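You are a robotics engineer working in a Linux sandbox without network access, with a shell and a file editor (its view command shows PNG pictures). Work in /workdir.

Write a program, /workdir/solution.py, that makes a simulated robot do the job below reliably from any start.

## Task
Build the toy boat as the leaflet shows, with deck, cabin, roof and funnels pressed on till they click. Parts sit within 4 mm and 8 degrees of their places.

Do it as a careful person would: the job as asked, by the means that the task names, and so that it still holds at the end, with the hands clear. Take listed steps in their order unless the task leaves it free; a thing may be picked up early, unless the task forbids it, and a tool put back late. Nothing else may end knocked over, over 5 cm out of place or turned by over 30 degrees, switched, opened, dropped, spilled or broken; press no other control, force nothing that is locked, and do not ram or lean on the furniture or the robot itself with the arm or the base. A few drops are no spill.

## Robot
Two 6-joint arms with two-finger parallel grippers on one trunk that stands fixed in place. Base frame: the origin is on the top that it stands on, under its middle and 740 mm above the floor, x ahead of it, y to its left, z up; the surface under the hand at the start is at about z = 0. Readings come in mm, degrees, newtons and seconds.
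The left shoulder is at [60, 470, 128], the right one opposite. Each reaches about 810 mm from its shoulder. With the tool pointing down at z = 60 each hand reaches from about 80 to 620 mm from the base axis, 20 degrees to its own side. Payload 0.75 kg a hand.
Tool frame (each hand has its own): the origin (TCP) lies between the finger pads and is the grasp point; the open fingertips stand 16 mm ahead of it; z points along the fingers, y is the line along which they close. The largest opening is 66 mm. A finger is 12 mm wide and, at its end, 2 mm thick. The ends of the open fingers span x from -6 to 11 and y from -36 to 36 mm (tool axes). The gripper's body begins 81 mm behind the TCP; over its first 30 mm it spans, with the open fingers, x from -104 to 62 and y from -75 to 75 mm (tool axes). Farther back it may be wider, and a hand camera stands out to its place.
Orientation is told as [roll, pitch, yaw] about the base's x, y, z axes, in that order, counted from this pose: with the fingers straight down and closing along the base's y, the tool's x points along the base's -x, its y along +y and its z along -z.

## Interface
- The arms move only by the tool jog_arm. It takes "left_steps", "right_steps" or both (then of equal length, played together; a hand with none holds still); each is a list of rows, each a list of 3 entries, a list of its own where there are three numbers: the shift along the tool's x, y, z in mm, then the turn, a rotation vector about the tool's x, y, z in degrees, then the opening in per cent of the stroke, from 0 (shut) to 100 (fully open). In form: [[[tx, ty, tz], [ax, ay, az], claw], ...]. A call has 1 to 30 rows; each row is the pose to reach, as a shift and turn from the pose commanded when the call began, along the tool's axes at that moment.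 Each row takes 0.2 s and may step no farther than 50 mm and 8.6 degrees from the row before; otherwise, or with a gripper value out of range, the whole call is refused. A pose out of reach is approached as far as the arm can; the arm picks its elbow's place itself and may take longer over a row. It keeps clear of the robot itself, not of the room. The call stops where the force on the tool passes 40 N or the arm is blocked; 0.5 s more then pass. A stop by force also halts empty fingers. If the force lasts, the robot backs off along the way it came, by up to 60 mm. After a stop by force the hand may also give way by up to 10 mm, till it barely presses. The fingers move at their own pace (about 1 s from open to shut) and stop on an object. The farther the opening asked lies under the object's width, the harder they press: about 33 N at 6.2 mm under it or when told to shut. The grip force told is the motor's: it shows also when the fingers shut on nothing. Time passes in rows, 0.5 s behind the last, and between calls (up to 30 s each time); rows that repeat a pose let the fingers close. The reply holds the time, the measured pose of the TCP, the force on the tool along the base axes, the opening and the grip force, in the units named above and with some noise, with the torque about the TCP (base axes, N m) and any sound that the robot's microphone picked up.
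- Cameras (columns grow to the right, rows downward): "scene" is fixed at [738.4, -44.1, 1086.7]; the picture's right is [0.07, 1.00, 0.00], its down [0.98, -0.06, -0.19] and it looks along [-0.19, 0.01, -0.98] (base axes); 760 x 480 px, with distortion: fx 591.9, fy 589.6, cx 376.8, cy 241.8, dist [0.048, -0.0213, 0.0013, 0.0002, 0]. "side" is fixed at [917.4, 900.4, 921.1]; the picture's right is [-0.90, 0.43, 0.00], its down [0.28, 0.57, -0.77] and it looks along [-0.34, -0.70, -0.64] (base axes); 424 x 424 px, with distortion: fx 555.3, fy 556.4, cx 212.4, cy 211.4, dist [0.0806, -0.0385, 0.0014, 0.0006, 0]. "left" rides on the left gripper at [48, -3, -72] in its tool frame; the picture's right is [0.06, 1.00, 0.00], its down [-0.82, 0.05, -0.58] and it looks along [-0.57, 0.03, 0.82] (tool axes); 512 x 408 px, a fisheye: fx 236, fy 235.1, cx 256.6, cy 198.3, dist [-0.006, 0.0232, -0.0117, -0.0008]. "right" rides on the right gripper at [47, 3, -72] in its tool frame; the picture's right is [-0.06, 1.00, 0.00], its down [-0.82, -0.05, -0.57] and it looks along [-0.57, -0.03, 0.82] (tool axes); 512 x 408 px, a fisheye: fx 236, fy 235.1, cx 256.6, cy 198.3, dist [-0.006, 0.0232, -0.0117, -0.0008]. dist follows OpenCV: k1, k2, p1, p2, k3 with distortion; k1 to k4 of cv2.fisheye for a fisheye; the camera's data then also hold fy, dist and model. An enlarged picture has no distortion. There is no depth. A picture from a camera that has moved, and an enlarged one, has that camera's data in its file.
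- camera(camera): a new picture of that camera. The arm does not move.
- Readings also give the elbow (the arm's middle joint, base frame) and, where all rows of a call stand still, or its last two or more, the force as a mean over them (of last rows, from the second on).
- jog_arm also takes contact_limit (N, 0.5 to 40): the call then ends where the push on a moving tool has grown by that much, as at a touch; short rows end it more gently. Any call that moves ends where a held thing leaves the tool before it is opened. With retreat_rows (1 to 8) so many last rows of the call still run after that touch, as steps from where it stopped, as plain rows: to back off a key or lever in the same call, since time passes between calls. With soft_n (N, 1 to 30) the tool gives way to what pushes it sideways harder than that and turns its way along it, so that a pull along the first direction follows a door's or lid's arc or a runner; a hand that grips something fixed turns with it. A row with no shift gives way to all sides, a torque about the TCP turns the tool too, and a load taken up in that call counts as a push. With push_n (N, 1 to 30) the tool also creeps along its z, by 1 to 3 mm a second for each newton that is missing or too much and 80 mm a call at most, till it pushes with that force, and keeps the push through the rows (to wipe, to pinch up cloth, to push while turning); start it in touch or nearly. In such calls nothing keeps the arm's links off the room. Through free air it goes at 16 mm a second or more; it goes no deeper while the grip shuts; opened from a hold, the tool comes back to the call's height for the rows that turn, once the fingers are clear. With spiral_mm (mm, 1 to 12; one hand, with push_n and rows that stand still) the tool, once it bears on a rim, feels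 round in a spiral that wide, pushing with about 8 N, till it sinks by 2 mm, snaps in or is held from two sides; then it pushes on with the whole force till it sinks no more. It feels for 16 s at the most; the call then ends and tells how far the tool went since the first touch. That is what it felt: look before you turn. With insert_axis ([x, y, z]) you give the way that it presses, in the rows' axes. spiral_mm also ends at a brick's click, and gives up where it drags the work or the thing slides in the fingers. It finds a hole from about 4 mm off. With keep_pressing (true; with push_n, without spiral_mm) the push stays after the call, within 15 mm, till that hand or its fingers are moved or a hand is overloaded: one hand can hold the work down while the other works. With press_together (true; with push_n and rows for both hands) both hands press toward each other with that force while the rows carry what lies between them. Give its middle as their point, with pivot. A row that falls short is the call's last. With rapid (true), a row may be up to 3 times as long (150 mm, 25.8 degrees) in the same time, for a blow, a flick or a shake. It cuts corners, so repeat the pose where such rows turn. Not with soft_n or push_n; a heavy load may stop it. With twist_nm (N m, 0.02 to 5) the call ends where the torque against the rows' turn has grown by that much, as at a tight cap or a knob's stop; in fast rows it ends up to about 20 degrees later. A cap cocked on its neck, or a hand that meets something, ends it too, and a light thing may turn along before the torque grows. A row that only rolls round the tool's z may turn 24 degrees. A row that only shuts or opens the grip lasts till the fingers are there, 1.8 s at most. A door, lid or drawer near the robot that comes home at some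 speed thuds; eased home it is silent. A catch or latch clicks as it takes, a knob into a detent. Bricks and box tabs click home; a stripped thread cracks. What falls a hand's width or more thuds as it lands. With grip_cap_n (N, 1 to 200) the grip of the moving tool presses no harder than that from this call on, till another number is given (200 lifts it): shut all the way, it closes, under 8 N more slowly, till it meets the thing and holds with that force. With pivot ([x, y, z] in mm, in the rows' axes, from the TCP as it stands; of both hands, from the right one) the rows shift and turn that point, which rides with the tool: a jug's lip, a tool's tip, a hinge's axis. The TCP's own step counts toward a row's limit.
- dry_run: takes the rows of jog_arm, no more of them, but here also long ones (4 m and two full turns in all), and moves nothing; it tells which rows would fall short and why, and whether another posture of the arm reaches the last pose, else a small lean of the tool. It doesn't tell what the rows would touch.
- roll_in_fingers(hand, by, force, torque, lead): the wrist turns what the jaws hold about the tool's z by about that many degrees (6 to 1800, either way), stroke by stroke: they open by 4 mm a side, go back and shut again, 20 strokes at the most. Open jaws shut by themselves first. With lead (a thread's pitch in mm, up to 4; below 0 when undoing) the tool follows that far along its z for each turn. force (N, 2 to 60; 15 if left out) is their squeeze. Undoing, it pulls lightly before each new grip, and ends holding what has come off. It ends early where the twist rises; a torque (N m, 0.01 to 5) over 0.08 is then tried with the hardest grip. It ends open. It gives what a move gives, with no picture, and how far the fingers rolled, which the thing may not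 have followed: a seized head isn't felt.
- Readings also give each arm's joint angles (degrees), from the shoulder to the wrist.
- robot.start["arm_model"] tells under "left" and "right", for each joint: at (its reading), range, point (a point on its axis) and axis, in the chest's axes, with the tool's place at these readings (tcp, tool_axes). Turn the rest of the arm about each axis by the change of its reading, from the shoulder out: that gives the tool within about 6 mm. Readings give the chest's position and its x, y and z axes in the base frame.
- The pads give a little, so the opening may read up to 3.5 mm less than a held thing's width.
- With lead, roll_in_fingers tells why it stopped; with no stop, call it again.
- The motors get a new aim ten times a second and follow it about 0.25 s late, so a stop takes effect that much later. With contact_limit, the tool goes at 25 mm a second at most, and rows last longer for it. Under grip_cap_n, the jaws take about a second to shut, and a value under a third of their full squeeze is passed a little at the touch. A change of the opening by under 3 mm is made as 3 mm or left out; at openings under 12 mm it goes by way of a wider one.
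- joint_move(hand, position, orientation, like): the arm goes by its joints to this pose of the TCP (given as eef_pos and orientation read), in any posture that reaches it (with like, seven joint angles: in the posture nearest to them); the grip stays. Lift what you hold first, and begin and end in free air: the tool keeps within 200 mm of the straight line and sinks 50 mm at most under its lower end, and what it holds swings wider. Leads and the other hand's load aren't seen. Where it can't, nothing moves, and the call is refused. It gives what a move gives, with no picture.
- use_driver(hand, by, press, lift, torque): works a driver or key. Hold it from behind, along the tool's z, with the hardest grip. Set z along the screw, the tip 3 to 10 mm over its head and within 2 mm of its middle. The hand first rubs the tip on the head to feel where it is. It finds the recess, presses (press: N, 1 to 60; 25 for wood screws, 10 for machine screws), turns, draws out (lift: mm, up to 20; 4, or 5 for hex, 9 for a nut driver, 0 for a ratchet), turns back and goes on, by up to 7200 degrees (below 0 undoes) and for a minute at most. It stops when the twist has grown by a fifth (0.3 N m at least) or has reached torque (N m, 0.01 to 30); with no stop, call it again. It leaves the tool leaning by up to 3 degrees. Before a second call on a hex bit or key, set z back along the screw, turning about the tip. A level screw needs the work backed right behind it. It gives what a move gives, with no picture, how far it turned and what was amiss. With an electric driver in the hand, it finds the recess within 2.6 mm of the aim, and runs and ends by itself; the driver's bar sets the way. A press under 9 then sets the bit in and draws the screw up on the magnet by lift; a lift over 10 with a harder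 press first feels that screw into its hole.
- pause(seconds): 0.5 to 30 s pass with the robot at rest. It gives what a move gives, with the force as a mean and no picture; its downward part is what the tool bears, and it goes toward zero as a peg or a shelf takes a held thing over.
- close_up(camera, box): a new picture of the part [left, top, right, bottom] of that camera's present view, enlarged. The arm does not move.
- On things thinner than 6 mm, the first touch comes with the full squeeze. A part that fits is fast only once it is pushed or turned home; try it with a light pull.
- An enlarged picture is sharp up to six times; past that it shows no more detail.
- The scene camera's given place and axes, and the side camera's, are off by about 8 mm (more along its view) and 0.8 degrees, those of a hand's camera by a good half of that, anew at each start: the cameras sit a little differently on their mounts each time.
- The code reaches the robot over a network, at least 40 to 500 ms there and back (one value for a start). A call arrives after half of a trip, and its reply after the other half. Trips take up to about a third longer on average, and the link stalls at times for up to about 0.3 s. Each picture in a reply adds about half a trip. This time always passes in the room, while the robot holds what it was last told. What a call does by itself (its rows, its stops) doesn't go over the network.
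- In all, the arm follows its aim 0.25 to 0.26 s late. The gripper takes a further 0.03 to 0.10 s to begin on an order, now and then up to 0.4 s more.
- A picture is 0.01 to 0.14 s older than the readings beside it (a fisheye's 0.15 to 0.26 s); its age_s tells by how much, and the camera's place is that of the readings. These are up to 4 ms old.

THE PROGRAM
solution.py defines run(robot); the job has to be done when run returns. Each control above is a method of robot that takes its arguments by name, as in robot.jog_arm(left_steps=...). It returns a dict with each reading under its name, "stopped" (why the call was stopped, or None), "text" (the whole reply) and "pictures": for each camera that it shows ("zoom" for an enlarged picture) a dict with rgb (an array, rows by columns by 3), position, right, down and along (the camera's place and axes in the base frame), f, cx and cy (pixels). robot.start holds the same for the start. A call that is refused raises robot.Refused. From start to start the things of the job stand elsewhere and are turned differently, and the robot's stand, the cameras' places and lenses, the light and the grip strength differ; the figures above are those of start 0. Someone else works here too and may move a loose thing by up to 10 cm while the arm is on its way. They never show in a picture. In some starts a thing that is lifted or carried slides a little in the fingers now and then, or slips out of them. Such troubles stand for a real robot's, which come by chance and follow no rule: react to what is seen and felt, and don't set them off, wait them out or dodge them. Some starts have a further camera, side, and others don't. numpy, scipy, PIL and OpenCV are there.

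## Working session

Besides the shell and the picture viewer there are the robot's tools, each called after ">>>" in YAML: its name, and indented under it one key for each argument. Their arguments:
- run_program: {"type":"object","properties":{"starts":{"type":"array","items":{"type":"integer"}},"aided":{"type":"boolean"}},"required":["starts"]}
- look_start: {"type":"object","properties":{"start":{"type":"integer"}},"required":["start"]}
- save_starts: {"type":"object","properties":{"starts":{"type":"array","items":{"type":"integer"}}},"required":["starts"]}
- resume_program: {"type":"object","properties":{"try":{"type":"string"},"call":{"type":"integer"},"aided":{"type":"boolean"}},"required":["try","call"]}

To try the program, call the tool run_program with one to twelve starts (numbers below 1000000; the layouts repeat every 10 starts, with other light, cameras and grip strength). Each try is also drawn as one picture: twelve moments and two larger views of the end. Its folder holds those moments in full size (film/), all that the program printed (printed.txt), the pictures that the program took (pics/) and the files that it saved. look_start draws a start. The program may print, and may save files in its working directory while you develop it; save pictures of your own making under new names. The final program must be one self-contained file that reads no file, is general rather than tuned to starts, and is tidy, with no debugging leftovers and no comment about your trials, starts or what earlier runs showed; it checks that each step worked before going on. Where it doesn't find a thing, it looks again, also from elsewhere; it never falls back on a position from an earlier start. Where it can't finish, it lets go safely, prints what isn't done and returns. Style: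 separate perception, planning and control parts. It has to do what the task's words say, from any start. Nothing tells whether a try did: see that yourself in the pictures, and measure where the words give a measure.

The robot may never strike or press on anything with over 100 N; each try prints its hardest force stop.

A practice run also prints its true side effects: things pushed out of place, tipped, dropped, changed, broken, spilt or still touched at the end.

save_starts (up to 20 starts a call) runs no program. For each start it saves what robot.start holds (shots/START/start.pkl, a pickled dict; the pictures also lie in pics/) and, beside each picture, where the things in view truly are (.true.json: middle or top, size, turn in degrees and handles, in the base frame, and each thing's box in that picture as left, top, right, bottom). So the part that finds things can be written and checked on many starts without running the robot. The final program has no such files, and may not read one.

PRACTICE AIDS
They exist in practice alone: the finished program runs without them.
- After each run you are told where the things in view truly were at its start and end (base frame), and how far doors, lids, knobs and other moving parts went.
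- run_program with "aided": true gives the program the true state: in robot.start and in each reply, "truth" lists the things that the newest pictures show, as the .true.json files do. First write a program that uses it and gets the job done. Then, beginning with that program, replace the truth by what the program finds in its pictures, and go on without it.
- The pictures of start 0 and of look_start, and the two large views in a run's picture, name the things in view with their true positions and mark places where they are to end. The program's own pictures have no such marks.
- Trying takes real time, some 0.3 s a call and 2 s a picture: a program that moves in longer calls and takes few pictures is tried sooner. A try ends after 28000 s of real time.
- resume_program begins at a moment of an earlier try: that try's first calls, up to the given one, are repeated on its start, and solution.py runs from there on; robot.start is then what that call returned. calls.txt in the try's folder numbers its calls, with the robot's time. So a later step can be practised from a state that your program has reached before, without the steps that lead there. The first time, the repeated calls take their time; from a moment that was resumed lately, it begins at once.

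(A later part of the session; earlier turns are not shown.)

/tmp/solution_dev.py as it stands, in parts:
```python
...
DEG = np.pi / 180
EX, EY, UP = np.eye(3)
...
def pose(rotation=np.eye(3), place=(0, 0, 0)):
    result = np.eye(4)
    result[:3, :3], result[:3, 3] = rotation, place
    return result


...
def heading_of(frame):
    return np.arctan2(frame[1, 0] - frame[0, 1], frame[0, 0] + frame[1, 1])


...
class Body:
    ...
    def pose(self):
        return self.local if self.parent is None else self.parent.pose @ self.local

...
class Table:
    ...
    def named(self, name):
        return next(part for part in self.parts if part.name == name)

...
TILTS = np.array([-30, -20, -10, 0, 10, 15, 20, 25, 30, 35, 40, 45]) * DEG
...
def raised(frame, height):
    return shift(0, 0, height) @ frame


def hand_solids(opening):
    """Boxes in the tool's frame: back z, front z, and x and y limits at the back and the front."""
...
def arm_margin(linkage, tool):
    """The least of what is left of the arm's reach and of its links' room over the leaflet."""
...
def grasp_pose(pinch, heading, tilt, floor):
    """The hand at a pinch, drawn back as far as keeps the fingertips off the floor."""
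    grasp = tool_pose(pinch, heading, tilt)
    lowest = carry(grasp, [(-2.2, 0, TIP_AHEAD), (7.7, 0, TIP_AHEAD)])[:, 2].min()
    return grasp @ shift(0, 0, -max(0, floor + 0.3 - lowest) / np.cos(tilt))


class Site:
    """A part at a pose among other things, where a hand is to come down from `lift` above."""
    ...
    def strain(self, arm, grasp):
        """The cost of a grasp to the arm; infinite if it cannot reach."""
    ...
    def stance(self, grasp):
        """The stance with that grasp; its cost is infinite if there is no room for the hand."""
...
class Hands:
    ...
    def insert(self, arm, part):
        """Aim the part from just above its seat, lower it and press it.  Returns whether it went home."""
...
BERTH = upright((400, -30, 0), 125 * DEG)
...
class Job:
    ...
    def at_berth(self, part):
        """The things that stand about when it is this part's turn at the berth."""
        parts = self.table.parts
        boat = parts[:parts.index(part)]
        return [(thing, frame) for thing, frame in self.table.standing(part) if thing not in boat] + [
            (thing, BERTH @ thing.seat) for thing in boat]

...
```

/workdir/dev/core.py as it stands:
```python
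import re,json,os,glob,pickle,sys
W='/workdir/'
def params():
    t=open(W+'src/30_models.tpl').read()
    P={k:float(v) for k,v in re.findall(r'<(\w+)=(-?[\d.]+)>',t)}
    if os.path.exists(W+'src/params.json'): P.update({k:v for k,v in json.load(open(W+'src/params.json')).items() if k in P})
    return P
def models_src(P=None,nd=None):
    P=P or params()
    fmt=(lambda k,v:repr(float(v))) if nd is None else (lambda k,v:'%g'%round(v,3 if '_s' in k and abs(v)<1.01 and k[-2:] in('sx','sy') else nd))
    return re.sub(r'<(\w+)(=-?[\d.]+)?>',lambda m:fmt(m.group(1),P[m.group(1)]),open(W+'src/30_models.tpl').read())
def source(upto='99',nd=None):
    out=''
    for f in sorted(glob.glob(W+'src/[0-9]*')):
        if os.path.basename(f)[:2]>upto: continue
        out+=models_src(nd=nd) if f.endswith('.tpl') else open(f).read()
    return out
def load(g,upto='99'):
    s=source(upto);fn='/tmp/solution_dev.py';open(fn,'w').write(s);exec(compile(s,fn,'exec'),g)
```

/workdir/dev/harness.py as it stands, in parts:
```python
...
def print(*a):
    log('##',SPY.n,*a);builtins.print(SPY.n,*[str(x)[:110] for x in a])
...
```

>>> run_program:
  starts: [23,25,26,27,28,29,31,32]
  aided: true

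```text
start 23: the program ran to its end; ended at 212 s after 104 calls; force stops 0; side effects: none; picture: runs/019_start23/film.png
truly, at the start (base frame, mm): boat hull middle [481.0, -47.0, 20.0], turned 89.0 degrees; ballast weight middle [611.0, -302.0, 15.0], turned 174.0 degrees; ballast weight middle [617.0, -252.0, 15.0], turned 174.0 degrees; paddle wheel axle middle [495.0, -260.0, 31.0], turned 174.0 degrees; boat mast middle [429.0, 258.0, 51.0], turned 92.0 degrees; toy captain middle [484.0, 261.0, 25.0], turned 92.0 degrees; orange lifebuoy middle [547.0, 255.0, 9.0], turned 92.0 degrees; white lifebuoy middle [611.0, 258.0, 9.0], turned 92.0 degrees; boat deck middle [513.0, -369.0, 22.0], turned 174.0 degrees; boat cabin middle [609.0, 151.0, 24.0], turned 92.0 degrees; cabin roof middle [529.0, 147.0, 15.0], turned 92.0 degrees; boat funnel middle [435.0, 118.0, 22.0], turned 92.0 degrees; boat funnel middle [432.0, 176.0, 22.0], turned 92.0 degrees; boat leaflet middle [198.0, 119.0, 133.0], turned 89.0 degrees; cabin parts tray middle [522.0, 192.0, 9.0], turned 92.0 degrees; small red t-shirt middle [204.0, -254.0, 11.0], its own corners (two of the hem, then the upper outer ends) [[95.0, -281.0, 12.0], [95.0, -207.0, 8.0], [174.0, -188.0, 9.0], [176.0, -319.0, 11.0]], the middle of its top edge [92.0, -259.0, 8.0], 27% lying open
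truly, at the end (base frame, mm): boat hull middle [481.0, -47.0, 20.0], turned 89.0 degrees; ballast weight middle [611.0, -302.0, 15.0], turned 174.0 degrees; ballast weight middle [617.0, -252.0, 15.0], turned 174.0 degrees; paddle wheel axle middle [495.0, -260.0, 31.0], turned 174.0 degrees; boat mast middle [429.0, 258.0, 51.0], turned 92.0 degrees; toy captain middle [484.0, 261.0, 25.0], turned 92.0 degrees; orange lifebuoy middle [353.0, -258.0, 5.0], turned 77.0 degrees; white lifebuoy middle [395.0, 2.0, 5.0], turned 48.0 degrees; boat deck middle [513.0, -369.0, 22.0], turned 174.0 degrees; boat cabin middle [609.0, 151.0, 24.0], turned 92.0 degrees; cabin roof middle [529.0, 147.0, 15.0], turned 92.0 degrees; boat funnel middle [435.0, 118.0, 22.0], turned 92.0 degrees; boat funnel middle [432.0, 176.0, 22.0], turned 92.0 degrees; deck parts tray middle [524.0, -318.0, 7.0], turned 84.0 degrees; small red t-shirt middle [204.0, -254.0, 11.0], its own corners (two of the hem, then the upper outer ends) [[95.0, -281.0, 12.0], [95.0, -207.0, 8.0], [174.0, -188.0, 9.0], [176.0, -319.0, 11.0]], the middle of its top edge [92.0, -259.0, 8.0], 27% lying open; cabin parts tray middle [522.0, 192.0, 9.0], turned 92.0 degrees
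[ WARN:0@18.776] global loadsave.cpp:1063 imwrite_ Unsupported depth image for selected encoder is fallbacked to CV_8U.
87 Trouble: no arm can bring the fore weight to its seat
89 Trouble: no arm can bring the fore weight to its seat
91 Trouble: no arm can bring the fore weight to its seat
93 Trouble: no arm can bring the fore weight to its seat
95 Trouble: no arm can bring the fore weight to its seat
97 Trouble: no arm can bring the fore weight to its seat
99 Trouble: no arm can bring the fore weight to its seat
101 Trouble: no arm can bring the fore weight to its seat
103 Trouble: no arm can bring the fore weight to its seat
103 Not on the boat: aft weight, fore weight, axle, deck, cabin, roof, aft funnel, fore funnel, orange buoy, white
104 t 181.8 real 269 cpu 53

start 25: the program ran to its end; ended at 944 s after 510 calls; force stops 0; side effects: none; picture: runs/019_start25/film.png
truly, at the start (base frame, mm): boat hull middle [445.0, -101.0, 20.0], turned 111.0 degrees; ballast weight middle [598.0, -337.0, 15.0], turned 174.0 degrees; ballast weight middle [603.0, -288.0, 15.0], turned 174.0 degrees; paddle wheel axle middle [482.0, -296.0, 31.0], turned 174.0 degrees; boat mast middle [414.0, 257.0, 51.0], turned 91.0 degrees; toy captain middle [469.0, 258.0, 25.0], turned 91.0 degrees; orange lifebuoy middle [532.0, 252.0, 9.0], turned 91.0 degrees; white lifebuoy middle [596.0, 253.0, 9.0], turned 91.0 degrees; boat deck middle [500.0, -405.0, 22.0], turned 174.0 degrees; boat cabin middle [591.0, 146.0, 24.0], turned 91.0 degrees; cabin roof middle [511.0, 144.0, 15.0], turned 91.0 degrees; boat funnel middle [416.0, 117.0, 22.0], turned 91.0 degrees; boat funnel middle [415.0, 175.0, 22.0], turned 91.0 degrees; small red t-shirt middle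 [204.0, -254.0, 11.0], its own corners (two of the hem, then the upper outer ends) [[95.0, -281.0, 12.0], [95.0, -207.0, 8.0], [174.0, -188.0, 9.0], [176.0, -319.0, 11.0]], the middle of its top edge [92.0, -259.0, 8.0], 27% lying open; boat leaflet middle [188.0, 75.0, 133.0], turned 92.0 degrees; deck parts tray middle [511.0, -354.0, 7.0], turned 84.0 degrees
truly, at the end (base frame, mm): boat hull middle [396.0, -26.0, 20.0], turned 127.0 degrees; ballast weight middle [378.0, -3.0, 16.0], turned -54.0 degrees; ballast weight middle [438.0, -80.0, 16.0], turned -53.0 degrees; paddle wheel axle middle [417.0, -54.0, 29.0], turned -143.0 degrees; boat mast middle [351.0, 34.0, 92.0], turned 65.0 degrees; toy captain middle [371.0, 8.0, 66.0], turned 125.0 degrees; orange lifebuoy middle [445.0, -90.0, 50.0], turned 32.0 degrees; white lifebuoy middle [446.0, -91.0, 60.0], turned 18.0 degrees; boat deck middle [396.0, -26.0, 54.0], turned 127.0 degrees; boat cabin middle [408.0, -42.0, 65.0], turned 127.0 degrees; cabin roof middle [408.0, -42.0, 91.0], turned 127.0 degrees; boat funnel middle [396.0, -26.0, 108.0], turned 80.0 degrees; boat funnel middle [420.0, -58.0, 108.0], turned 49.0 degrees; deck parts tray middle [511.0, -354.0, 7.0], turned 84.0 degrees; small red t-shirt middle [204.0, -254.0, 11.0], its own corners (two of the hem, then the upper outer ends) [[95.0, -281.0, 12.0], [95.0, -207.0, 8.0], [174.0, -188.0, 9.0], [176.0, -319.0, 11.0]], the middle of its top edge [92.0, -259.0, 8.0], 27% lying open; cabin parts tray middle [505.0, 189.0, 9.0], turned 91.0 degrees
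[ WARN:0@15.335] global loadsave.cpp:1063 imwrite_ Unsupported depth image for selected encoder is fallbacked to CV_8U.
509 The boat is built.
510 t 943.8 real 904 cpu 95

start 26: the program ran to its end; ended at 179 s after 106 calls; force stops 0; side effects: none; picture: runs/019_start26/film.png
truly, at the start (base frame, mm): boat hull middle [463.0, -84.0, 20.0], turned 120.0 degrees; ballast weight middle [596.0, -336.0, 15.0], turned 172.0 degrees; ballast weight middle [603.0, -286.0, 15.0], turned 172.0 degrees; paddle wheel axle middle [481.0, -291.0, 31.0], turned 172.0 degrees; boat mast middle [424.0, 268.0, 51.0], turned 94.0 degrees; toy captain middle [478.0, 272.0, 25.0], turned 94.0 degrees; orange lifebuoy middle [542.0, 268.0, 9.0], turned 94.0 degrees; white lifebuoy middle [606.0, 272.0, 9.0], turned 94.0 degrees; boat deck middle [496.0, -401.0, 22.0], turned 172.0 degrees; boat cabin middle [606.0, 165.0, 24.0], turned 94.0 degrees; cabin roof middle [526.0, 160.0, 15.0], turned 94.0 degrees; boat funnel middle [433.0, 129.0, 22.0], turned 94.0 degrees; boat funnel middle [429.0, 187.0, 22.0], turned 94.0 degrees; boat leaflet middle [190.0, 73.0, 133.0], turned 83.0 degrees; cabin parts tray middle [518.0, 204.0, 9.0], turned 94.0 degrees; small red t-shirt middle [204.0, -254.0, 11.0], its own corners (two of the hem, then the upper outer ends) [[95.0, -281.0, 12.0], [95.0, -207.0, 8.0], [174.0, -188.0, 9.0], [176.0, -319.0, 11.0]], the middle of its top edge [92.0, -259.0, 8.0], 27% lying open
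truly, at the end (base frame, mm): boat hull middle [463.0, -84.0, 20.0], turned 120.0 degrees; ballast weight middle [596.0, -336.0, 15.0], turned 172.0 degrees; ballast weight middle [603.0, -286.0, 15.0], turned 172.0 degrees; paddle wheel axle middle [481.0, -291.0, 31.0], turned 172.0 degrees; boat mast middle [424.0, 268.0, 51.0], turned 94.0 degrees; toy captain middle [478.0, 272.0, 25.0], turned 94.0 degrees; orange lifebuoy middle [379.0, -177.0, 5.0], turned 48.0 degrees; white lifebuoy middle [368.0, -1.0, 5.0], turned 79.0 degrees; boat deck middle [496.0, -401.0, 22.0], turned 172.0 degrees; boat cabin middle [606.0, 165.0, 24.0], turned 94.0 degrees; cabin roof middle [526.0, 160.0, 15.0], turned 94.0 degrees; boat funnel middle [433.0, 129.0, 22.0], turned 94.0 degrees; boat funnel middle [429.0, 187.0, 22.0], turned 94.0 degrees; deck parts tray middle [508.0, -350.0, 7.0], turned 82.0 degrees; small red t-shirt middle [204.0, -254.0, 11.0], its own corners (two of the hem, then the upper outer ends) [[95.0, -281.0, 12.0], [95.0, -207.0, 8.0], [174.0, -188.0, 9.0], [176.0, -319.0, 11.0]], the middle of its top edge [92.0, -259.0, 8.0], 27% lying open; cabin parts tray middle [518.0, 204.0, 9.0], turned 94.0 degrees
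[ WARN:0@16.933] global loadsave.cpp:1063 imwrite_ Unsupported depth image for selected encoder is fallbacked to CV_8U.
89 Trouble: no arm can bring the fore weight to its seat
91 Trouble: no arm can bring the fore weight to its seat
93 Trouble: no arm can bring the fore weight to its seat
95 Trouble: no arm can bring the fore weight to its seat
97 Trouble: no arm can bring the fore weight to its seat
99 Trouble: no arm can bring the fore weight to its seat
101 Trouble: no arm can bring the fore weight to its seat
103 Trouble: no arm can bring the fore weight to its seat
105 Trouble: no arm can bring the fore weight to its seat
105 Not on the boat: aft weight, fore weight, axle, deck, cabin, roof, aft funnel, fore funnel, orange buoy, white
106 t 156.1 real 256 cpu 53

start 27: the program ran to its end; ended at 358 s after 213 calls; force stops 0; side effects: none; picture: runs/019_start27/film.png
truly, at the start (base frame, mm): boat hull middle [477.0, -72.0, 20.0], turned 101.0 degrees; ballast weight middle [600.0, -336.0, 15.0], turned 176.0 degrees; ballast weight middle [604.0, -286.0, 15.0], turned 176.0 degrees; paddle wheel axle middle [483.0, -298.0, 31.0], turned 176.0 degrees; boat mast middle [409.0, 257.0, 51.0], turned 92.0 degrees; toy captain middle [464.0, 259.0, 25.0], turned 92.0 degrees; orange lifebuoy middle [527.0, 253.0, 9.0], turned 92.0 degrees; white lifebuoy middle [591.0, 256.0, 9.0], turned 92.0 degrees; boat deck middle [504.0, -407.0, 22.0], turned 176.0 degrees; boat cabin middle [588.0, 149.0, 24.0], turned 92.0 degrees; cabin roof middle [508.0, 146.0, 15.0], turned 92.0 degrees; boat funnel middle [414.0, 117.0, 22.0], turned 92.0 degrees; boat funnel middle [412.0, 175.0, 22.0], turned 92.0 degrees; boat leaflet middle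 [186.0, 145.0, 133.0], turned 81.0 degrees; cabin parts tray middle [502.0, 190.0, 9.0], turned 92.0 degrees; small red t-shirt middle [204.0, -254.0, 11.0], its own corners (two of the hem, then the upper outer ends) [[95.0, -281.0, 12.0], [95.0, -207.0, 8.0], [174.0, -188.0, 9.0], [176.0, -319.0, 11.0]], the middle of its top edge [92.0, -259.0, 8.0], 27% lying open
truly, at the end (base frame, mm): boat hull middle [404.0, -31.0, 20.0], turned 126.0 degrees; ballast weight middle [600.0, -336.0, 15.0], turned 176.0 degrees; ballast weight middle [444.0, -86.0, 16.0], turned -55.0 degrees; paddle wheel axle middle [483.0, -298.0, 31.0], turned 176.0 degrees; boat mast middle [409.0, 257.0, 51.0], turned 92.0 degrees; toy captain middle [464.0, 259.0, 25.0], turned 92.0 degrees; orange lifebuoy middle [392.0, -192.0, 5.0], turned 109.0 degrees; white lifebuoy middle [354.0, -230.0, 5.0], turned 46.0 degrees; boat deck middle [504.0, -407.0, 22.0], turned 176.0 degrees; boat cabin middle [588.0, 149.0, 24.0], turned 92.0 degrees; cabin roof middle [508.0, 146.0, 15.0], turned 92.0 degrees; boat funnel middle [414.0, 117.0, 22.0], turned 92.0 degrees; boat funnel middle [412.0, 175.0, 22.0], turned 92.0 degrees; deck parts tray middle [513.0, -355.0, 7.0], turned 86.0 degrees; small red t-shirt middle [204.0, -254.0, 11.0], its own corners (two of the hem, then the upper outer ends) [[95.0, -281.0, 12.0], [95.0, -207.0, 8.0], [174.0, -188.0, 9.0], [176.0, -319.0, 11.0]], the middle of its top edge [92.0, -259.0, 8.0], 27% lying open; cabin parts tray middle [502.0, 190.0, 9.0], turned 92.0 degrees
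[ WARN:0@16.879] global loadsave.cpp:1063 imwrite_ Unsupported depth image for selected encoder is fallbacked to CV_8U.
184 Trouble: no arm can take the fore weight to the boat where it stands
188 Trouble: no arm can bring the fore weight to its seat
192 Trouble: no arm can bring the fore weight to its seat
194 Trouble: no arm can bring the fore weight to its seat
198 Trouble: no arm can bring the fore weight to its seat
202 Trouble: no arm can bring the fore weight to its seat
204 Trouble: no arm can bring the fore weight to its seat
208 Trouble: no arm can bring the fore weight to its seat
212 Trouble: no arm can bring the fore weight to its seat
212 Not on the boat: fore weight, axle, deck, cabin, roof, aft funnel, fore funnel, orange buoy, white buoy, capta
213 t 324.0 real 427 cpu 79

start 28: the program ran to its end; ended at 1089 s after 547 calls; force stops 0; side effects: none; picture: runs/019_start28/film.png
truly, at the start (base frame, mm): boat hull middle [459.0, -77.0, 20.0], turned 87.0 degrees; ballast weight middle [584.0, -327.0, 15.0], turned 168.0 degrees; ballast weight middle [594.0, -278.0, 15.0], turned 168.0 degrees; paddle wheel axle middle [472.0, -275.0, 31.0], turned 168.0 degrees; boat mast middle [421.0, 266.0, 51.0], turned 86.0 degrees; toy captain middle [476.0, 262.0, 25.0], turned 86.0 degrees; orange lifebuoy middle [538.0, 250.0, 9.0], turned 86.0 degrees; white lifebuoy middle [602.0, 246.0, 9.0], turned 86.0 degrees; boat deck middle [480.0, -386.0, 22.0], turned 168.0 degrees; boat cabin middle [588.0, 139.0, 24.0], turned 86.0 degrees; cabin roof middle [508.0, 145.0, 15.0], turned 86.0 degrees; boat funnel middle [411.0, 126.0, 22.0], turned 86.0 degrees; boat funnel middle [415.0, 184.0, 22.0], turned 86.0 degrees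; small red t-shirt middle [204.0, -254.0, 11.0], its own corners (two of the hem, then the upper outer ends) [[95.0, -281.0, 12.0], [95.0, -207.0, 8.0], [174.0, -188.0, 9.0], [176.0, -319.0, 11.0]], the middle of its top edge [92.0, -259.0, 8.0], 27% lying open; boat leaflet middle [178.0, 130.0, 133.0], turned 86.0 degrees; deck parts tray middle [496.0, -336.0, 7.0], turned 78.0 degrees
truly, at the end (base frame, mm): boat hull middle [397.0, -23.0, 20.0], turned 122.0 degrees; ballast weight middle [380.0, 3.0, 16.0], turned -57.0 degrees; ballast weight middle [434.0, -80.0, 16.0], turned 123.0 degrees; paddle wheel axle middle [415.0, -52.0, 29.0], turned -147.0 degrees; boat mast middle [356.0, 40.0, 92.0], turned 63.0 degrees; toy captain middle [374.0, 11.0, 66.0], turned 123.0 degrees; orange lifebuoy middle [442.0, -92.0, 50.0], turned 128.0 degrees; white lifebuoy middle [440.0, -91.0, 60.0], turned 63.0 degrees; boat deck middle [397.0, -23.0, 54.0], turned 122.0 degrees; boat cabin middle [408.0, -40.0, 65.0], turned 122.0 degrees; cabin roof middle [408.0, -40.0, 90.0], turned 122.0 degrees; boat funnel middle [397.0, -23.0, 108.0], turned 78.0 degrees; boat funnel middle [418.0, -57.0, 108.0], turned 48.0 degrees; deck parts tray middle [496.0, -336.0, 7.0], turned 78.0 degrees; small red t-shirt middle [204.0, -254.0, 11.0], its own corners (two of the hem, then the upper outer ends) [[95.0, -281.0, 12.0], [95.0, -207.0, 8.0], [174.0, -188.0, 9.0], [176.0, -319.0, 11.0]], the middle of its top edge [92.0, -259.0, 8.0], 27% lying open; cabin parts tray middle [506.0, 190.0, 9.0], turned 86.0 degrees
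[ WARN:0@15.242] global loadsave.cpp:1063 imwrite_ Unsupported depth image for selected encoder is fallbacked to CV_8U.
546 The boat is built.
547 t 1088.1 real 1017 cpu 108

start 29: the program ran to its end; ended at 239 s after 147 calls; force stops 0; side effects: none; picture: runs/019_start29/film.png
truly, at the start (base frame, mm): boat hull middle [484.0, -39.0, 20.0], turned 85.0 degrees; ballast weight middle [612.0, -339.0, 15.0], turned 175.0 degrees; ballast weight middle [616.0, -289.0, 15.0], turned 175.0 degrees; paddle wheel axle middle [495.0, -300.0, 31.0], turned 175.0 degrees; boat mast middle [395.0, 268.0, 51.0], turned 94.0 degrees; toy captain middle [450.0, 271.0, 25.0], turned 94.0 degrees; orange lifebuoy middle [513.0, 267.0, 9.0], turned 94.0 degrees; white lifebuoy middle [577.0, 272.0, 9.0], turned 94.0 degrees; boat deck middle [516.0, -409.0, 22.0], turned 175.0 degrees; boat cabin middle [577.0, 164.0, 24.0], turned 94.0 degrees; cabin roof middle [497.0, 159.0, 15.0], turned 94.0 degrees; boat funnel middle [404.0, 128.0, 22.0], turned 94.0 degrees; boat funnel middle [400.0, 186.0, 22.0], turned 94.0 degrees; boat leaflet middle [196.0, 136.0, 133.0], turned 88.0 degrees; cabin parts tray middle [489.0, 204.0, 9.0], turned 94.0 degrees; small red t-shirt middle [204.0, -254.0, 11.0], its own corners (two of the hem, then the upper outer ends) [[95.0, -281.0, 12.0], [95.0, -207.0, 8.0], [174.0, -188.0, 9.0], [176.0, -319.0, 11.0]], the middle of its top edge [92.0, -259.0, 8.0], 27% lying open
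truly, at the end (base frame, mm): boat hull middle [484.0, -39.0, 20.0], turned 85.0 degrees; ballast weight middle [612.0, -339.0, 15.0], turned 175.0 degrees; ballast weight middle [616.0, -289.0, 15.0], turned 175.0 degrees; paddle wheel axle middle [495.0, -300.0, 31.0], turned 175.0 degrees; boat mast middle [395.0, 268.0, 51.0], turned 94.0 degrees; toy captain middle [450.0, 271.0, 25.0], turned 94.0 degrees; orange lifebuoy middle [354.0, -260.0, 5.0], turned 48.0 degrees; white lifebuoy middle [386.0, -188.0, 5.0], turned 34.0 degrees; boat deck middle [516.0, -409.0, 22.0], turned 175.0 degrees; boat cabin middle [577.0, 164.0, 24.0], turned 94.0 degrees; cabin roof middle [497.0, 159.0, 15.0], turned 94.0 degrees; boat funnel middle [404.0, 128.0, 22.0], turned 94.0 degrees; boat funnel middle [400.0, 186.0, 22.0], turned 94.0 degrees; deck parts tray middle [525.0, -358.0, 7.0], turned 85.0 degrees; small red t-shirt middle [204.0, -254.0, 11.0], its own corners (two of the hem, then the upper outer ends) [[95.0, -281.0, 12.0], [95.0, -207.0, 8.0], [174.0, -188.0, 9.0], [176.0, -319.0, 11.0]], the middle of its top edge [92.0, -259.0, 8.0], 27% lying open; cabin parts tray middle [489.0, 204.0, 9.0], turned 94.0 degrees
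[ WARN:0@14.904] global loadsave.cpp:1063 imwrite_ Unsupported depth image for selected encoder is fallbacked to CV_8U.
114 Trouble: no arm can bring the fore weight to its seat
118 Trouble: no arm can bring the fore weight to its seat
122 Trouble: no arm can bring the fore weight to its seat
126 Trouble: no arm can bring the fore weight to its seat
130 Trouble: no arm can bring the fore weight to its seat
134 Trouble: no arm can bring the fore weight to its seat
138 Trouble: no arm can bring the fore weight to its seat
142 Trouble: no arm can bring the fore weight to its seat
146 Trouble: no arm can bring the fore weight to its seat
146 Not on the boat: aft weight, fore weight, axle, deck, cabin, roof, aft funnel, fore funnel, orange buoy, white
147 t 200.9 real 330 cpu 74

start 31: the program ran to its end; ended at 274 s after 138 calls; force stops 0; side effects: none; picture: runs/019_start31/film.png
truly, at the start (base frame, mm): boat hull middle [479.0, -74.0, 20.0], turned 115.0 degrees; ballast weight middle [602.0, -302.0, 15.0], turned -170.0 degrees; ballast weight middle [594.0, -252.0, 15.0], turned -170.0 degrees; paddle wheel axle middle [479.0, -294.0, 31.0], turned -170.0 degrees; boat mast middle [397.0, 260.0, 51.0], turned 95.0 degrees; toy captain middle [452.0, 265.0, 25.0], turned 95.0 degrees; orange lifebuoy middle [515.0, 262.0, 9.0], turned 95.0 degrees; white lifebuoy middle [579.0, 267.0, 9.0], turned 95.0 degrees; boat deck middle [527.0, -394.0, 22.0], turned -170.0 degrees; boat cabin middle [581.0, 160.0, 24.0], turned 95.0 degrees; cabin roof middle [501.0, 154.0, 15.0], turned 95.0 degrees; boat funnel middle [408.0, 121.0, 22.0], turned 95.0 degrees; boat funnel middle [404.0, 179.0, 22.0], turned 95.0 degrees; boat leaflet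 middle [193.0, 72.0, 133.0], turned 89.0 degrees; small red t-shirt middle [204.0, -254.0, 11.0], its own corners (two of the hem, then the upper outer ends) [[95.0, -281.0, 12.0], [95.0, -207.0, 8.0], [174.0, -188.0, 9.0], [176.0, -319.0, 11.0]], the middle of its top edge [92.0, -259.0, 8.0], 27% lying open; cabin parts tray middle [492.0, 198.0, 9.0], turned 95.0 degrees
truly, at the end (base frame, mm): boat hull middle [525.0, -111.0, 20.0], turned 115.0 degrees; ballast weight middle [602.0, -302.0, 15.0], turned -170.0 degrees; ballast weight middle [594.0, -252.0, 15.0], turned -170.0 degrees; paddle wheel axle middle [479.0, -294.0, 31.0], turned -170.0 degrees; boat mast middle [397.0, 260.0, 51.0], turned 95.0 degrees; toy captain middle [452.0, 265.0, 25.0], turned 95.0 degrees; orange lifebuoy middle [380.0, -185.0, 5.0], turned 34.0 degrees; white lifebuoy middle [440.0, -185.0, 5.0], turned 20.0 degrees; boat deck middle [527.0, -394.0, 22.0], turned -170.0 degrees; boat cabin middle [581.0, 160.0, 24.0], turned 95.0 degrees; cabin roof middle [501.0, 154.0, 15.0], turned 95.0 degrees; boat funnel middle [408.0, 121.0, 22.0], turned 95.0 degrees; boat funnel middle [404.0, 179.0, 22.0], turned 95.0 degrees; deck parts tray middle [523.0, -342.0, 7.0], turned 100.0 degrees; small red t-shirt middle [204.0, -254.0, 11.0], its own corners (two of the hem, then the upper outer ends) [[95.0, -281.0, 12.0], [95.0, -207.0, 8.0], [174.0, -188.0, 9.0], [176.0, -319.0, 11.0]], the middle of its top edge [92.0, -259.0, 8.0], 27% lying open; cabin parts tray middle [492.0, 198.0, 9.0], turned 95.0 degrees
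[ WARN:0@16.419] global loadsave.cpp:1063 imwrite_ Unsupported depth image for selected encoder is fallbacked to CV_8U.
111 Trouble: no arm can bring the white buoy to its seat
115 Trouble: no arm can bring the white buoy to its seat
119 Trouble: no arm can bring the white buoy to its seat
123 Trouble: no arm can bring the white buoy to its seat
127 Trouble: no arm can bring the white buoy to its seat
131 Trouble: no arm can bring the aft weight to its seat
133 Trouble: no arm can bring the aft weight to its seat
135 Trouble: no arm can bring the aft weight to its seat
137 Trouble: no arm can bring the aft weight to its seat
137 Not on the boat: aft weight, fore weight, axle, deck, cabin, roof, aft funnel, fore funnel, orange buoy, white
138 t 206.2 real 381 cpu 99

start 32: the program ran to its end; ended at 1097 s after 603 calls; force stops 0; side effects: none; picture: runs/019_start32/film.png
truly, at the start (base frame, mm): boat hull middle [480.0, -78.0, 20.0], turned 77.0 degrees; ballast weight middle [605.0, -308.0, 15.0], turned 175.0 degrees; ballast weight middle [609.0, -258.0, 15.0], turned 175.0 degrees; paddle wheel axle middle [488.0, -268.0, 31.0], turned 175.0 degrees; boat mast middle [418.0, 259.0, 51.0], turned 88.0 degrees; toy captain middle [473.0, 257.0, 25.0], turned 88.0 degrees; orange lifebuoy middle [536.0, 248.0, 9.0], turned 88.0 degrees; white lifebuoy middle [600.0, 246.0, 9.0], turned 88.0 degrees; boat deck middle [508.0, -377.0, 22.0], turned 175.0 degrees; boat cabin middle [590.0, 139.0, 24.0], turned 88.0 degrees; cabin roof middle [510.0, 141.0, 15.0], turned 88.0 degrees; boat funnel middle [414.0, 119.0, 22.0], turned 88.0 degrees; boat funnel middle [416.0, 177.0, 22.0], turned 88.0 degrees; boat leaflet middle [193.0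, 76.0, 133.0], turned 99.0 degrees; cabin parts tray middle [506.0, 186.0, 9.0], turned 88.0 degrees; small red t-shirt middle [204.0, -254.0, 11.0], its own corners (two of the hem, then the upper outer ends) [[95.0, -281.0, 12.0], [95.0, -207.0, 8.0], [174.0, -188.0, 9.0], [176.0, -319.0, 11.0]], the middle of its top edge [92.0, -259.0, 8.0], 27% lying open
truly, at the end (base frame, mm): boat hull middle [393.0, -32.0, 20.0], turned 126.0 degrees; paddle wheel axle middle [414.0, -61.0, 29.0], turned -144.0 degrees; boat mast middle [348.0, 29.0, 92.0], turned 65.0 degrees; toy captain middle [368.0, 1.0, 66.0], turned 124.0 degrees; orange lifebuoy middle [440.0, -97.0, 50.0], turned 154.0 degrees; white lifebuoy middle [441.0, -96.0, 60.0], turned 98.0 degrees; boat deck middle [393.0, -32.0, 54.0], turned 126.0 degrees; boat cabin middle [405.0, -48.0, 65.0], turned 127.0 degrees; cabin roof middle [405.0, -48.0, 91.0], turned 126.0 degrees; boat funnel middle [416.0, -64.0, 108.0], turned 101.0 degrees; boat funnel middle [393.0, -32.0, 108.0], turned 24.0 degrees; deck parts tray middle [518.0, -326.0, 7.0], turned 85.0 degrees; small red t-shirt middle [204.0, -254.0, 11.0], its own corners (two of the hem, then the upper outer ends) [[95.0, -281.0, 12.0], [95.0, -207.0, 8.0], [174.0, -188.0, 9.0], [176.0, -319.0, 11.0]], the middle of its top edge [92.0, -259.0, 8.0], 27% lying open; cabin parts tray middle [506.0, 186.0, 9.0], turned 88.0 degrees
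[ WARN:0@18.240] global loadsave.cpp:1063 imwrite_ Unsupported depth image for selected encoder is fallbacked to CV_8U.
227 Trouble: the fore weight does not go in
403 Trouble: the aft funnel is not where it was
602 The boat is built.
603 t 1097.2 real 999 cpu 119
```

```bash
cd /workdir && cat > dev/cp.py <<'EOF'
"""load a checkpoint into the present sources"""
import sys,pickle,time,json,glob,os
sys.path.insert(0,'/workdir/dev')
import core
core.load(globals(),'99')
np.set_printoptions(suppress=True,precision=1,linewidth=200)
class _U(pickle.Unpickler):
    def persistent_load(s,n): return None if n=='robot' else globals()[n]
def load_cp(path):
    n,J=_U(open(path,'rb')).load();J.mishaps=(Trouble,);return J
def describe(arm,frame,grasp,merit=0):
    a=frame@grasp;h=np.arctan2(-a[0,1],a[1,1])/DEG
    return '%s t%d h%d m%.0f'%(arm.side[0],np.arctan2(a[:3,2]@np.cross(a[:3,1],UP),-a[2,2])/DEG,h,merit)
EOF
cat > dev/q1.py <<'EOF'
from cp import *
J=load_cp(sys.argv[1]);part=J.table.named(sys.argv[2])
others=J.at_berth(part);arm=J.arms[0]
print(part.pose[:3,3],heading_of(part.pose)/DEG)
for nm,frame,lift in(('here',part.pose,45),('there',BERTH@part.seat,part.depth+20)):
    S=Site(part,frame,others,lift)
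    for heading in part.headings:
        for tilt in TILTS:
            g=grasp_pose(part.pinches[0],heading,tilt,part.foot);tool=frame@g
            gaps=np.min([S.clutter.gaps(raised(tool,h),hand_solids(part.width+6)) for h in(0,15,35)],axis=0)
            print(nm,describe(arm,frame,g),'margin %.0f %.0f'%(arm_margin(arm.linkage,tool),arm_margin(arm.linkage,raised(tool,lift))),'strain %.1f'%S.strain(arm,g),'cost %.1f'%S.stance(g).cost,gaps) if arm_margin(arm.linkage,tool)>-15 else None
EOF
ls runs/019_start23/cp*; python dev/q1.py runs/019_start23/cp_87.pkl "fore weight"
```

```text
runs/019_start23/cp_101.pkl
runs/019_start23/cp_103.pkl
runs/019_start23/cp_16.pkl
runs/019_start23/cp_41.pkl
runs/019_start23/cp_63.pkl
runs/019_start23/cp_87.pkl
runs/019_start23/cp_89.pkl
runs/019_start23/cp_91.pkl
runs/019_start23/cp_93.pkl
runs/019_start23/cp_95.pkl
runs/019_start23/cp_97.pkl
runs/019_start23/cp_99.pkl
[ 600.1 -301.1    4. ] -4.432799983938684
here r t0 h-4 m0 margin 15 5 strain 9.2 cost inf [ 1.3  0.3 17.  17.  17.  17.  17.  17.  17. ]
here r t10 h-4 m0 margin 48 38 strain 0.9 cost inf [ 1.4  0.2 17.  17.  17.  17.  17.  17.  17. ]
here r t15 h-4 m0 margin 65 55 strain 1.0 cost inf [ 1.4  0.  17.  17.  17.  17.  17.  17.  17. ]
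here r t20 h-4 m0 margin 82 72 strain 1.0 cost inf [ 1.3  0.  17.  17.  17.  17.  15.5 17.  17. ]
here r t25 h-4 m0 margin 98 89 strain 1.0 cost inf [ 1.3  0.  17.  17.  17.  17.  10.4 17.  17. ]
here r t30 h-4 m0 margin 114 105 strain 1.1 cost inf [ 1.2  0.  17.  17.  16.3 17.   6.5 17.  17. ]
here r t35 h-4 m0 margin 129 121 strain 1.1 cost inf [ 1.1  0.  11.2 17.   9.9 17.   2.7 17.  17. ]
here r t40 h-4 m0 margin 140 136 strain 1.1 cost inf [ 1.1  0.3  4.5 17.   3.5 14.3  0.  17.  17. ]
here r t45 h-4 m0 margin 127 139 strain 1.2 cost inf [ 1.1  0.2  0.  17.   0.   8.3  0.  17.  17. ]
here r t-30 h175 m0 margin 119 110 strain inf cost inf [ 0.   1.2 17.   7.7  9.  17.  17.   3.5 17. ]
here r t-20 h175 m0 margin 87 77 strain inf cost inf [ 0.   1.3 17.  17.  17.  17.  17.  17.  17. ]
here r t-10 h175 m0 margin 53 43 strain inf cost inf [ 0.2  1.4 17.  17.  17.  17.  17.  17.  17. ]
here r t0 h175 m0 margin 20 10 strain inf cost inf [ 0.3  1.3 17.  17.  17.  17.  17.  17.  17. ]
here r t9 h175 m0 margin -14 -22 strain inf cost inf [ 0.   1.2 17.  17.  17.  17.  17.  17.  17. ]
there r t-19 h125 m0 margin -10 -15 strain inf cost inf [ 0.5  0.5 17.  17.  17.  13.6 17.   0.1 17. ]
there r t-10 h125 m0 margin 2 -2 strain inf cost 10.5 [ 2.7  2.7 17.  17.  17.  17.  17.  16.3 17. ]
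there r t0 h125 m0 margin 16 11 strain 9.2 cost 7.8 [ 3.  3. 17. 17. 17. 17. 17. 17. 17.]
there r t10 h125 m0 margin 28 23 strain 5.3 cost 5.6 [ 3.  3. 17. 17. 17. 17. 17. 17. 17.]
there r t14 h125 m0 margin 34 28 strain 3.5 cost 6.9 [ 3.  3. 17. 17. 17. 17. 17. 17. 17.]
there r t19 h125 m0 margin 39 34 strain 3.1 cost 10.0 [ 3.  3. 17. 17. 17. 17. 17. 17. 17.]
there r t25 h125 m0 margin 44 39 strain 3.1 cost 10.0 [ 3.  3. 17. 17. 17. 17. 17. 17. 17.]
there r t29 h125 m0 margin 48 43 strain 3.2 cost 10.9 [ 2.7  2.7 15.6 15.6 17.  17.  17.  17.  17. ]
there r t35 h125 m0 margin 52 48 strain 3.3 cost inf [ 1.3  1.3 12.  12.  17.  17.  16.6 17.  17. ]
there r t40 h125 m0 margin 55 51 strain 3.3 cost inf [ 0.1  0.1  8.2  8.2 17.  17.  10.1 17.  17. ]
there r t45 h125 m0 margin 57 54 strain 3.4 cost inf [ 0.   0.   4.2  4.2 13.4 17.   2.  17.  17. ]
there r t-29 h-55 m0 margin 49 45 strain 4.0 cost inf [ 0.8  0.8 10.9 10.9 17.  17.  17.   6.7 17. ]
there r t-20 h-55 m0 margin 40 35 strain 4.1 cost 10.0 [ 3.  3. 17. 17. 17. 17. 17. 17. 17.]
there r t-10 h-55 m0 margin 30 25 strain 6.1 cost 6.4 [ 3.  3. 17. 17. 17. 17. 17. 17. 17.]
there r t0 h-55 m0 margin 18 13 strain 10.2 cost 6.9 [ 3.  3. 17. 17. 17. 17. 17. 17. 17.]
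there r t10 h-55 m0 margin 5 0 strain 14.5 cost 10.0 [ 3.  3. 17. 17. 17. 17. 17. 17. 17.]
there r t15 h-55 m0 margin -1 -6 strain inf cost 10.4 [ 2.8  2.8 17.  17.  17.  17.  17.  17.  17. ]
there r t20 h-55 m0 margin -8 -13 strain inf cost inf [ 1.8  1.8 17.  17.  17.  17.  17.  17.  17. ]
there r t25 h-55 m0 margin -15 -19 strain inf cost inf [ 1.   1.2 17.  17.  17.  11.4 17.  17.  17. ]
```

```bash
cd /workdir && for s in 23 26 27 29 31; do echo "== $s"; grep -E "found|scene|side" runs/019_start$s/log.txt | cut -c1-120 | awk 'NR<=16 && /tray|weight|hull|see/ || NR>16' | head -12; done
```

```text
== 23
   found 16 scene tray m0.85 c0.59 [542.  195.7  -0. ] h91 lean0
   found 16 scene tray m0.81 c0.56 [ 532.8 -313.9    0.1] h82 lean1
   found 16 scene hull m0.88 c0.79 [485.7 -48.3  -0.9] h87 lean2
   found 16 scene aft weight m0.86 c0.91 [ 613.2 -258.2    4. ] h-5 lean0
   found 16 scene fore weight m0.87 c0.90 [ 606.4 -308.     4. ] h-5 lean0
     see 41 scene fore funnel m0.77 c0.24 s1.00 [-0.5  0.1 -0. ] [-0.1  0.1 -0. ]
   found 41 scene fore funnel m0.71 c0.45 [449.8 125.2   4. ] h91 lean0
     see 63 scene fore funnel m0.72 c0.50 s1.00 [0.6 0.3 0. ] [ 1.3 -0.2  0. ]
     see 87 scene white buoy m0.81 c0.06 s1.00 [ 1.8  0.3 -0.4] [ 0.  -0.1 -0. ]
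     see 87 scene fore funnel m0.73 c0.50 s1.00 [0.5 0.3 0. ] [ 1.3 -0.2  0. ]
   found 87 scene white buoy m0.76 c0.60 [ 598.7 -306.1    4. ] h47 lean0
     see 89 scene fore funnel m0.73 c0.52 s1.00 [0.5 0.4 0. ] [ 1.1 -0.3  0. ]
== 26
   found 16 scene tray m0.85 c0.59 [545.3 209.7   0. ] h93 lean0
   found 16 scene tray m0.79 c0.56 [ 526.8 -345.4   -0. ] h82 lean0
   found 16 scene hull m0.88 c0.86 [474.7 -81.9  -0.4] h120 lean1
   found 16 scene aft weight m0.82 c0.96 [ 612.2 -286.3    4. ] h171 lean0
   found 16 scene fore weight m0.86 c0.95 [ 605.1 -336.4    4. ] h171 lean0
     see 89 scene white buoy m0.78 c0.13 s1.00 [-1.2 -2.3 -0.4] [-0.3 -0.2  0.4]
   found 89 scene white buoy m0.69 c0.55 [ 600.6 -340.8    4. ] h79 lean0
     see 91 scene white buoy m0.67 c0.56 s0.59 [ 0.9 -0.3 -0.3] [ 0.  -0.1 -0. ]
     see 93 scene white buoy m0.66 c0.55 s0.50 [ 1.9 -0.9 -1. ] [ 0.1 -0.8  0. ]
     see 95 scene white buoy m0.67 c0.52 s0.50 [ 1.4 -0.8 -0.6] [ 0.1 -0.4 -0. ]
     see 97 scene white buoy m0.69 c0.56 s0.53 [ 1.7 -0.7 -0.8] [ 0.1 -0.7  0. ]
     see 99 scene white buoy m0.66 c0.58 s0.59 [ 1.1 -0.4 -0.5] [ 0.1 -0.3  0. ]
== 27
   found 16 scene tray m0.86 c0.60 [491.1 168.4  -0. ] h93 lean0
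   found 16 scene tray m0.85 c0.60 [ 517. -376.   -0.] h86 lean0
   found 16 scene hull m0.81 c0.99 [477.  -91.5  -0.2] h102 lean0
   found 16 scene aft weight m0.88 c0.95 [ 605.9 -303.8    4. ] h-2 lean0
   found 16 scene fore weight m0.84 c0.97 [ 602.7 -352.9    4. ] h-3 lean0
     see 39 scene captain m0.73 c0.48 s0.90 [ 0.6  0.3 -0.1] [ 0.1 -0.2 -0. ]
     see 61 scene captain m0.73 c0.48 s0.90 [ 0.5  0.3 -0.1] [ 0.1 -0.3 -0. ]
     see 86 scene white buoy m0.83 c0.28 s1.00 [-2.5 -4.5 -0.2] [-0.6 -0.4  0.5]
     see 86 scene captain m0.73 c0.47 s0.90 [ 0.6  0.3 -0.1] [ 0.1 -0.2 -0. ]
     see 109 scene white buoy m0.80 c0.06 s1.00 [-2.7 -3.6  0.2] [0.1 0.1 0.2]
     see 109 scene captain m0.73 c0.47 s0.90 [ 0.6  0.3 -0.1] [ 0.1 -0.3 -0. ]
   found 111 side white buoy m0.73 c0.38 [ 361.5 -234.1   -0. ] h48 lean0
== 29
   found 16 scene tray m0.86 c0.60 [ 527.4 -347.5    0. ] h85 lean0
   found 16 scene tray m0.84 c0.59 [501.8 204.2   0.1] h94 lean1
   found 16 scene hull m0.70 c0.88 [492.9 -35.8  -0.4] h85 lean0
   found 16 scene aft weight m0.89 c0.95 [ 621.  -285.1    4. ] h-4 lean0
   found 16 scene fore weight m0.90 c0.95 [ 616.9 -334.6    4. ] h171 lean0
     see 87 scene white buoy m0.80 c0.20 s1.00 [ 1.1  0.3 -0.7] [-0.6  0.  -0.1]
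   found 89 side white buoy m0.73 c0.38 [383.4  -3.1  -0. ] h79 lean0
     see 112 scene white buoy m0.67 c0.00 s1.00 [ 3.8  2.  -0.9] [-0.1 -0.3  0.1]
   found 114 side white buoy m0.85 c0.54 [ 617.5 -339.8    4. ] h34 lean0
     see 116 scene white buoy m0.50 c0.28 s0.67 [ 3.8 10.4 -0.5] [ 0.2 -0.1 -0.3]
   found 118 side white buoy m0.85 c0.55 [ 617.4 -339.8    4. ] h34 lean0
     see 120 scene white buoy m0.41 c0.36 s0.50 [-1.2 -0.4 -0.1] [ 0.  -0.1 -0. ]
== 31
   found 16 scene tray m0.87 c0.61 [512.4 225.5  -0. ] h94 lean0
   found 16 scene tray m0.80 c0.56 [ 528.  -313.4   -0.3] h99 lean1
   found 16 scene hull m0.87 c0.70 [482.4 -49.9  -0.3] h115 lean1
   found 16 scene aft weight m0.81 c0.96 [ 592.2 -230.7    4. ] h10 lean0
   found 16 scene fore weight m0.83 c0.91 [ 599.9 -280.4    4. ] h10 lean0
     see 62 scene hull m0.18 c-0.00 s0.99 [-3.3 -0.2  0.3] [-4.4 -1.1 -2.7]
   found 62 scene hull m0.87 c0.77 [525.4 -99.1  -0.2] h115 lean0
     see 85 scene white buoy m0.84 c0.24 s1.00 [-4.9  8.2 -0.3] [-0.8 -1.  -1.2]
     see 109 scene white buoy m0.79 c0.16 s1.00 [-7.4 10.2 -1.1] [ 0.3 -1.1 -1.3]
   found 111 side white buoy m0.64 c0.51 [573.2 121.9   4. ] h19 lean0
     see 113 scene white buoy m0.24 c-0.02 s0.83 [ 3.4  2.5 -0. ] [0. 0. 0.]
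   found 115 side white buoy m0.66 c0.53 [573.7 122.    4. ] h19 lean0
```

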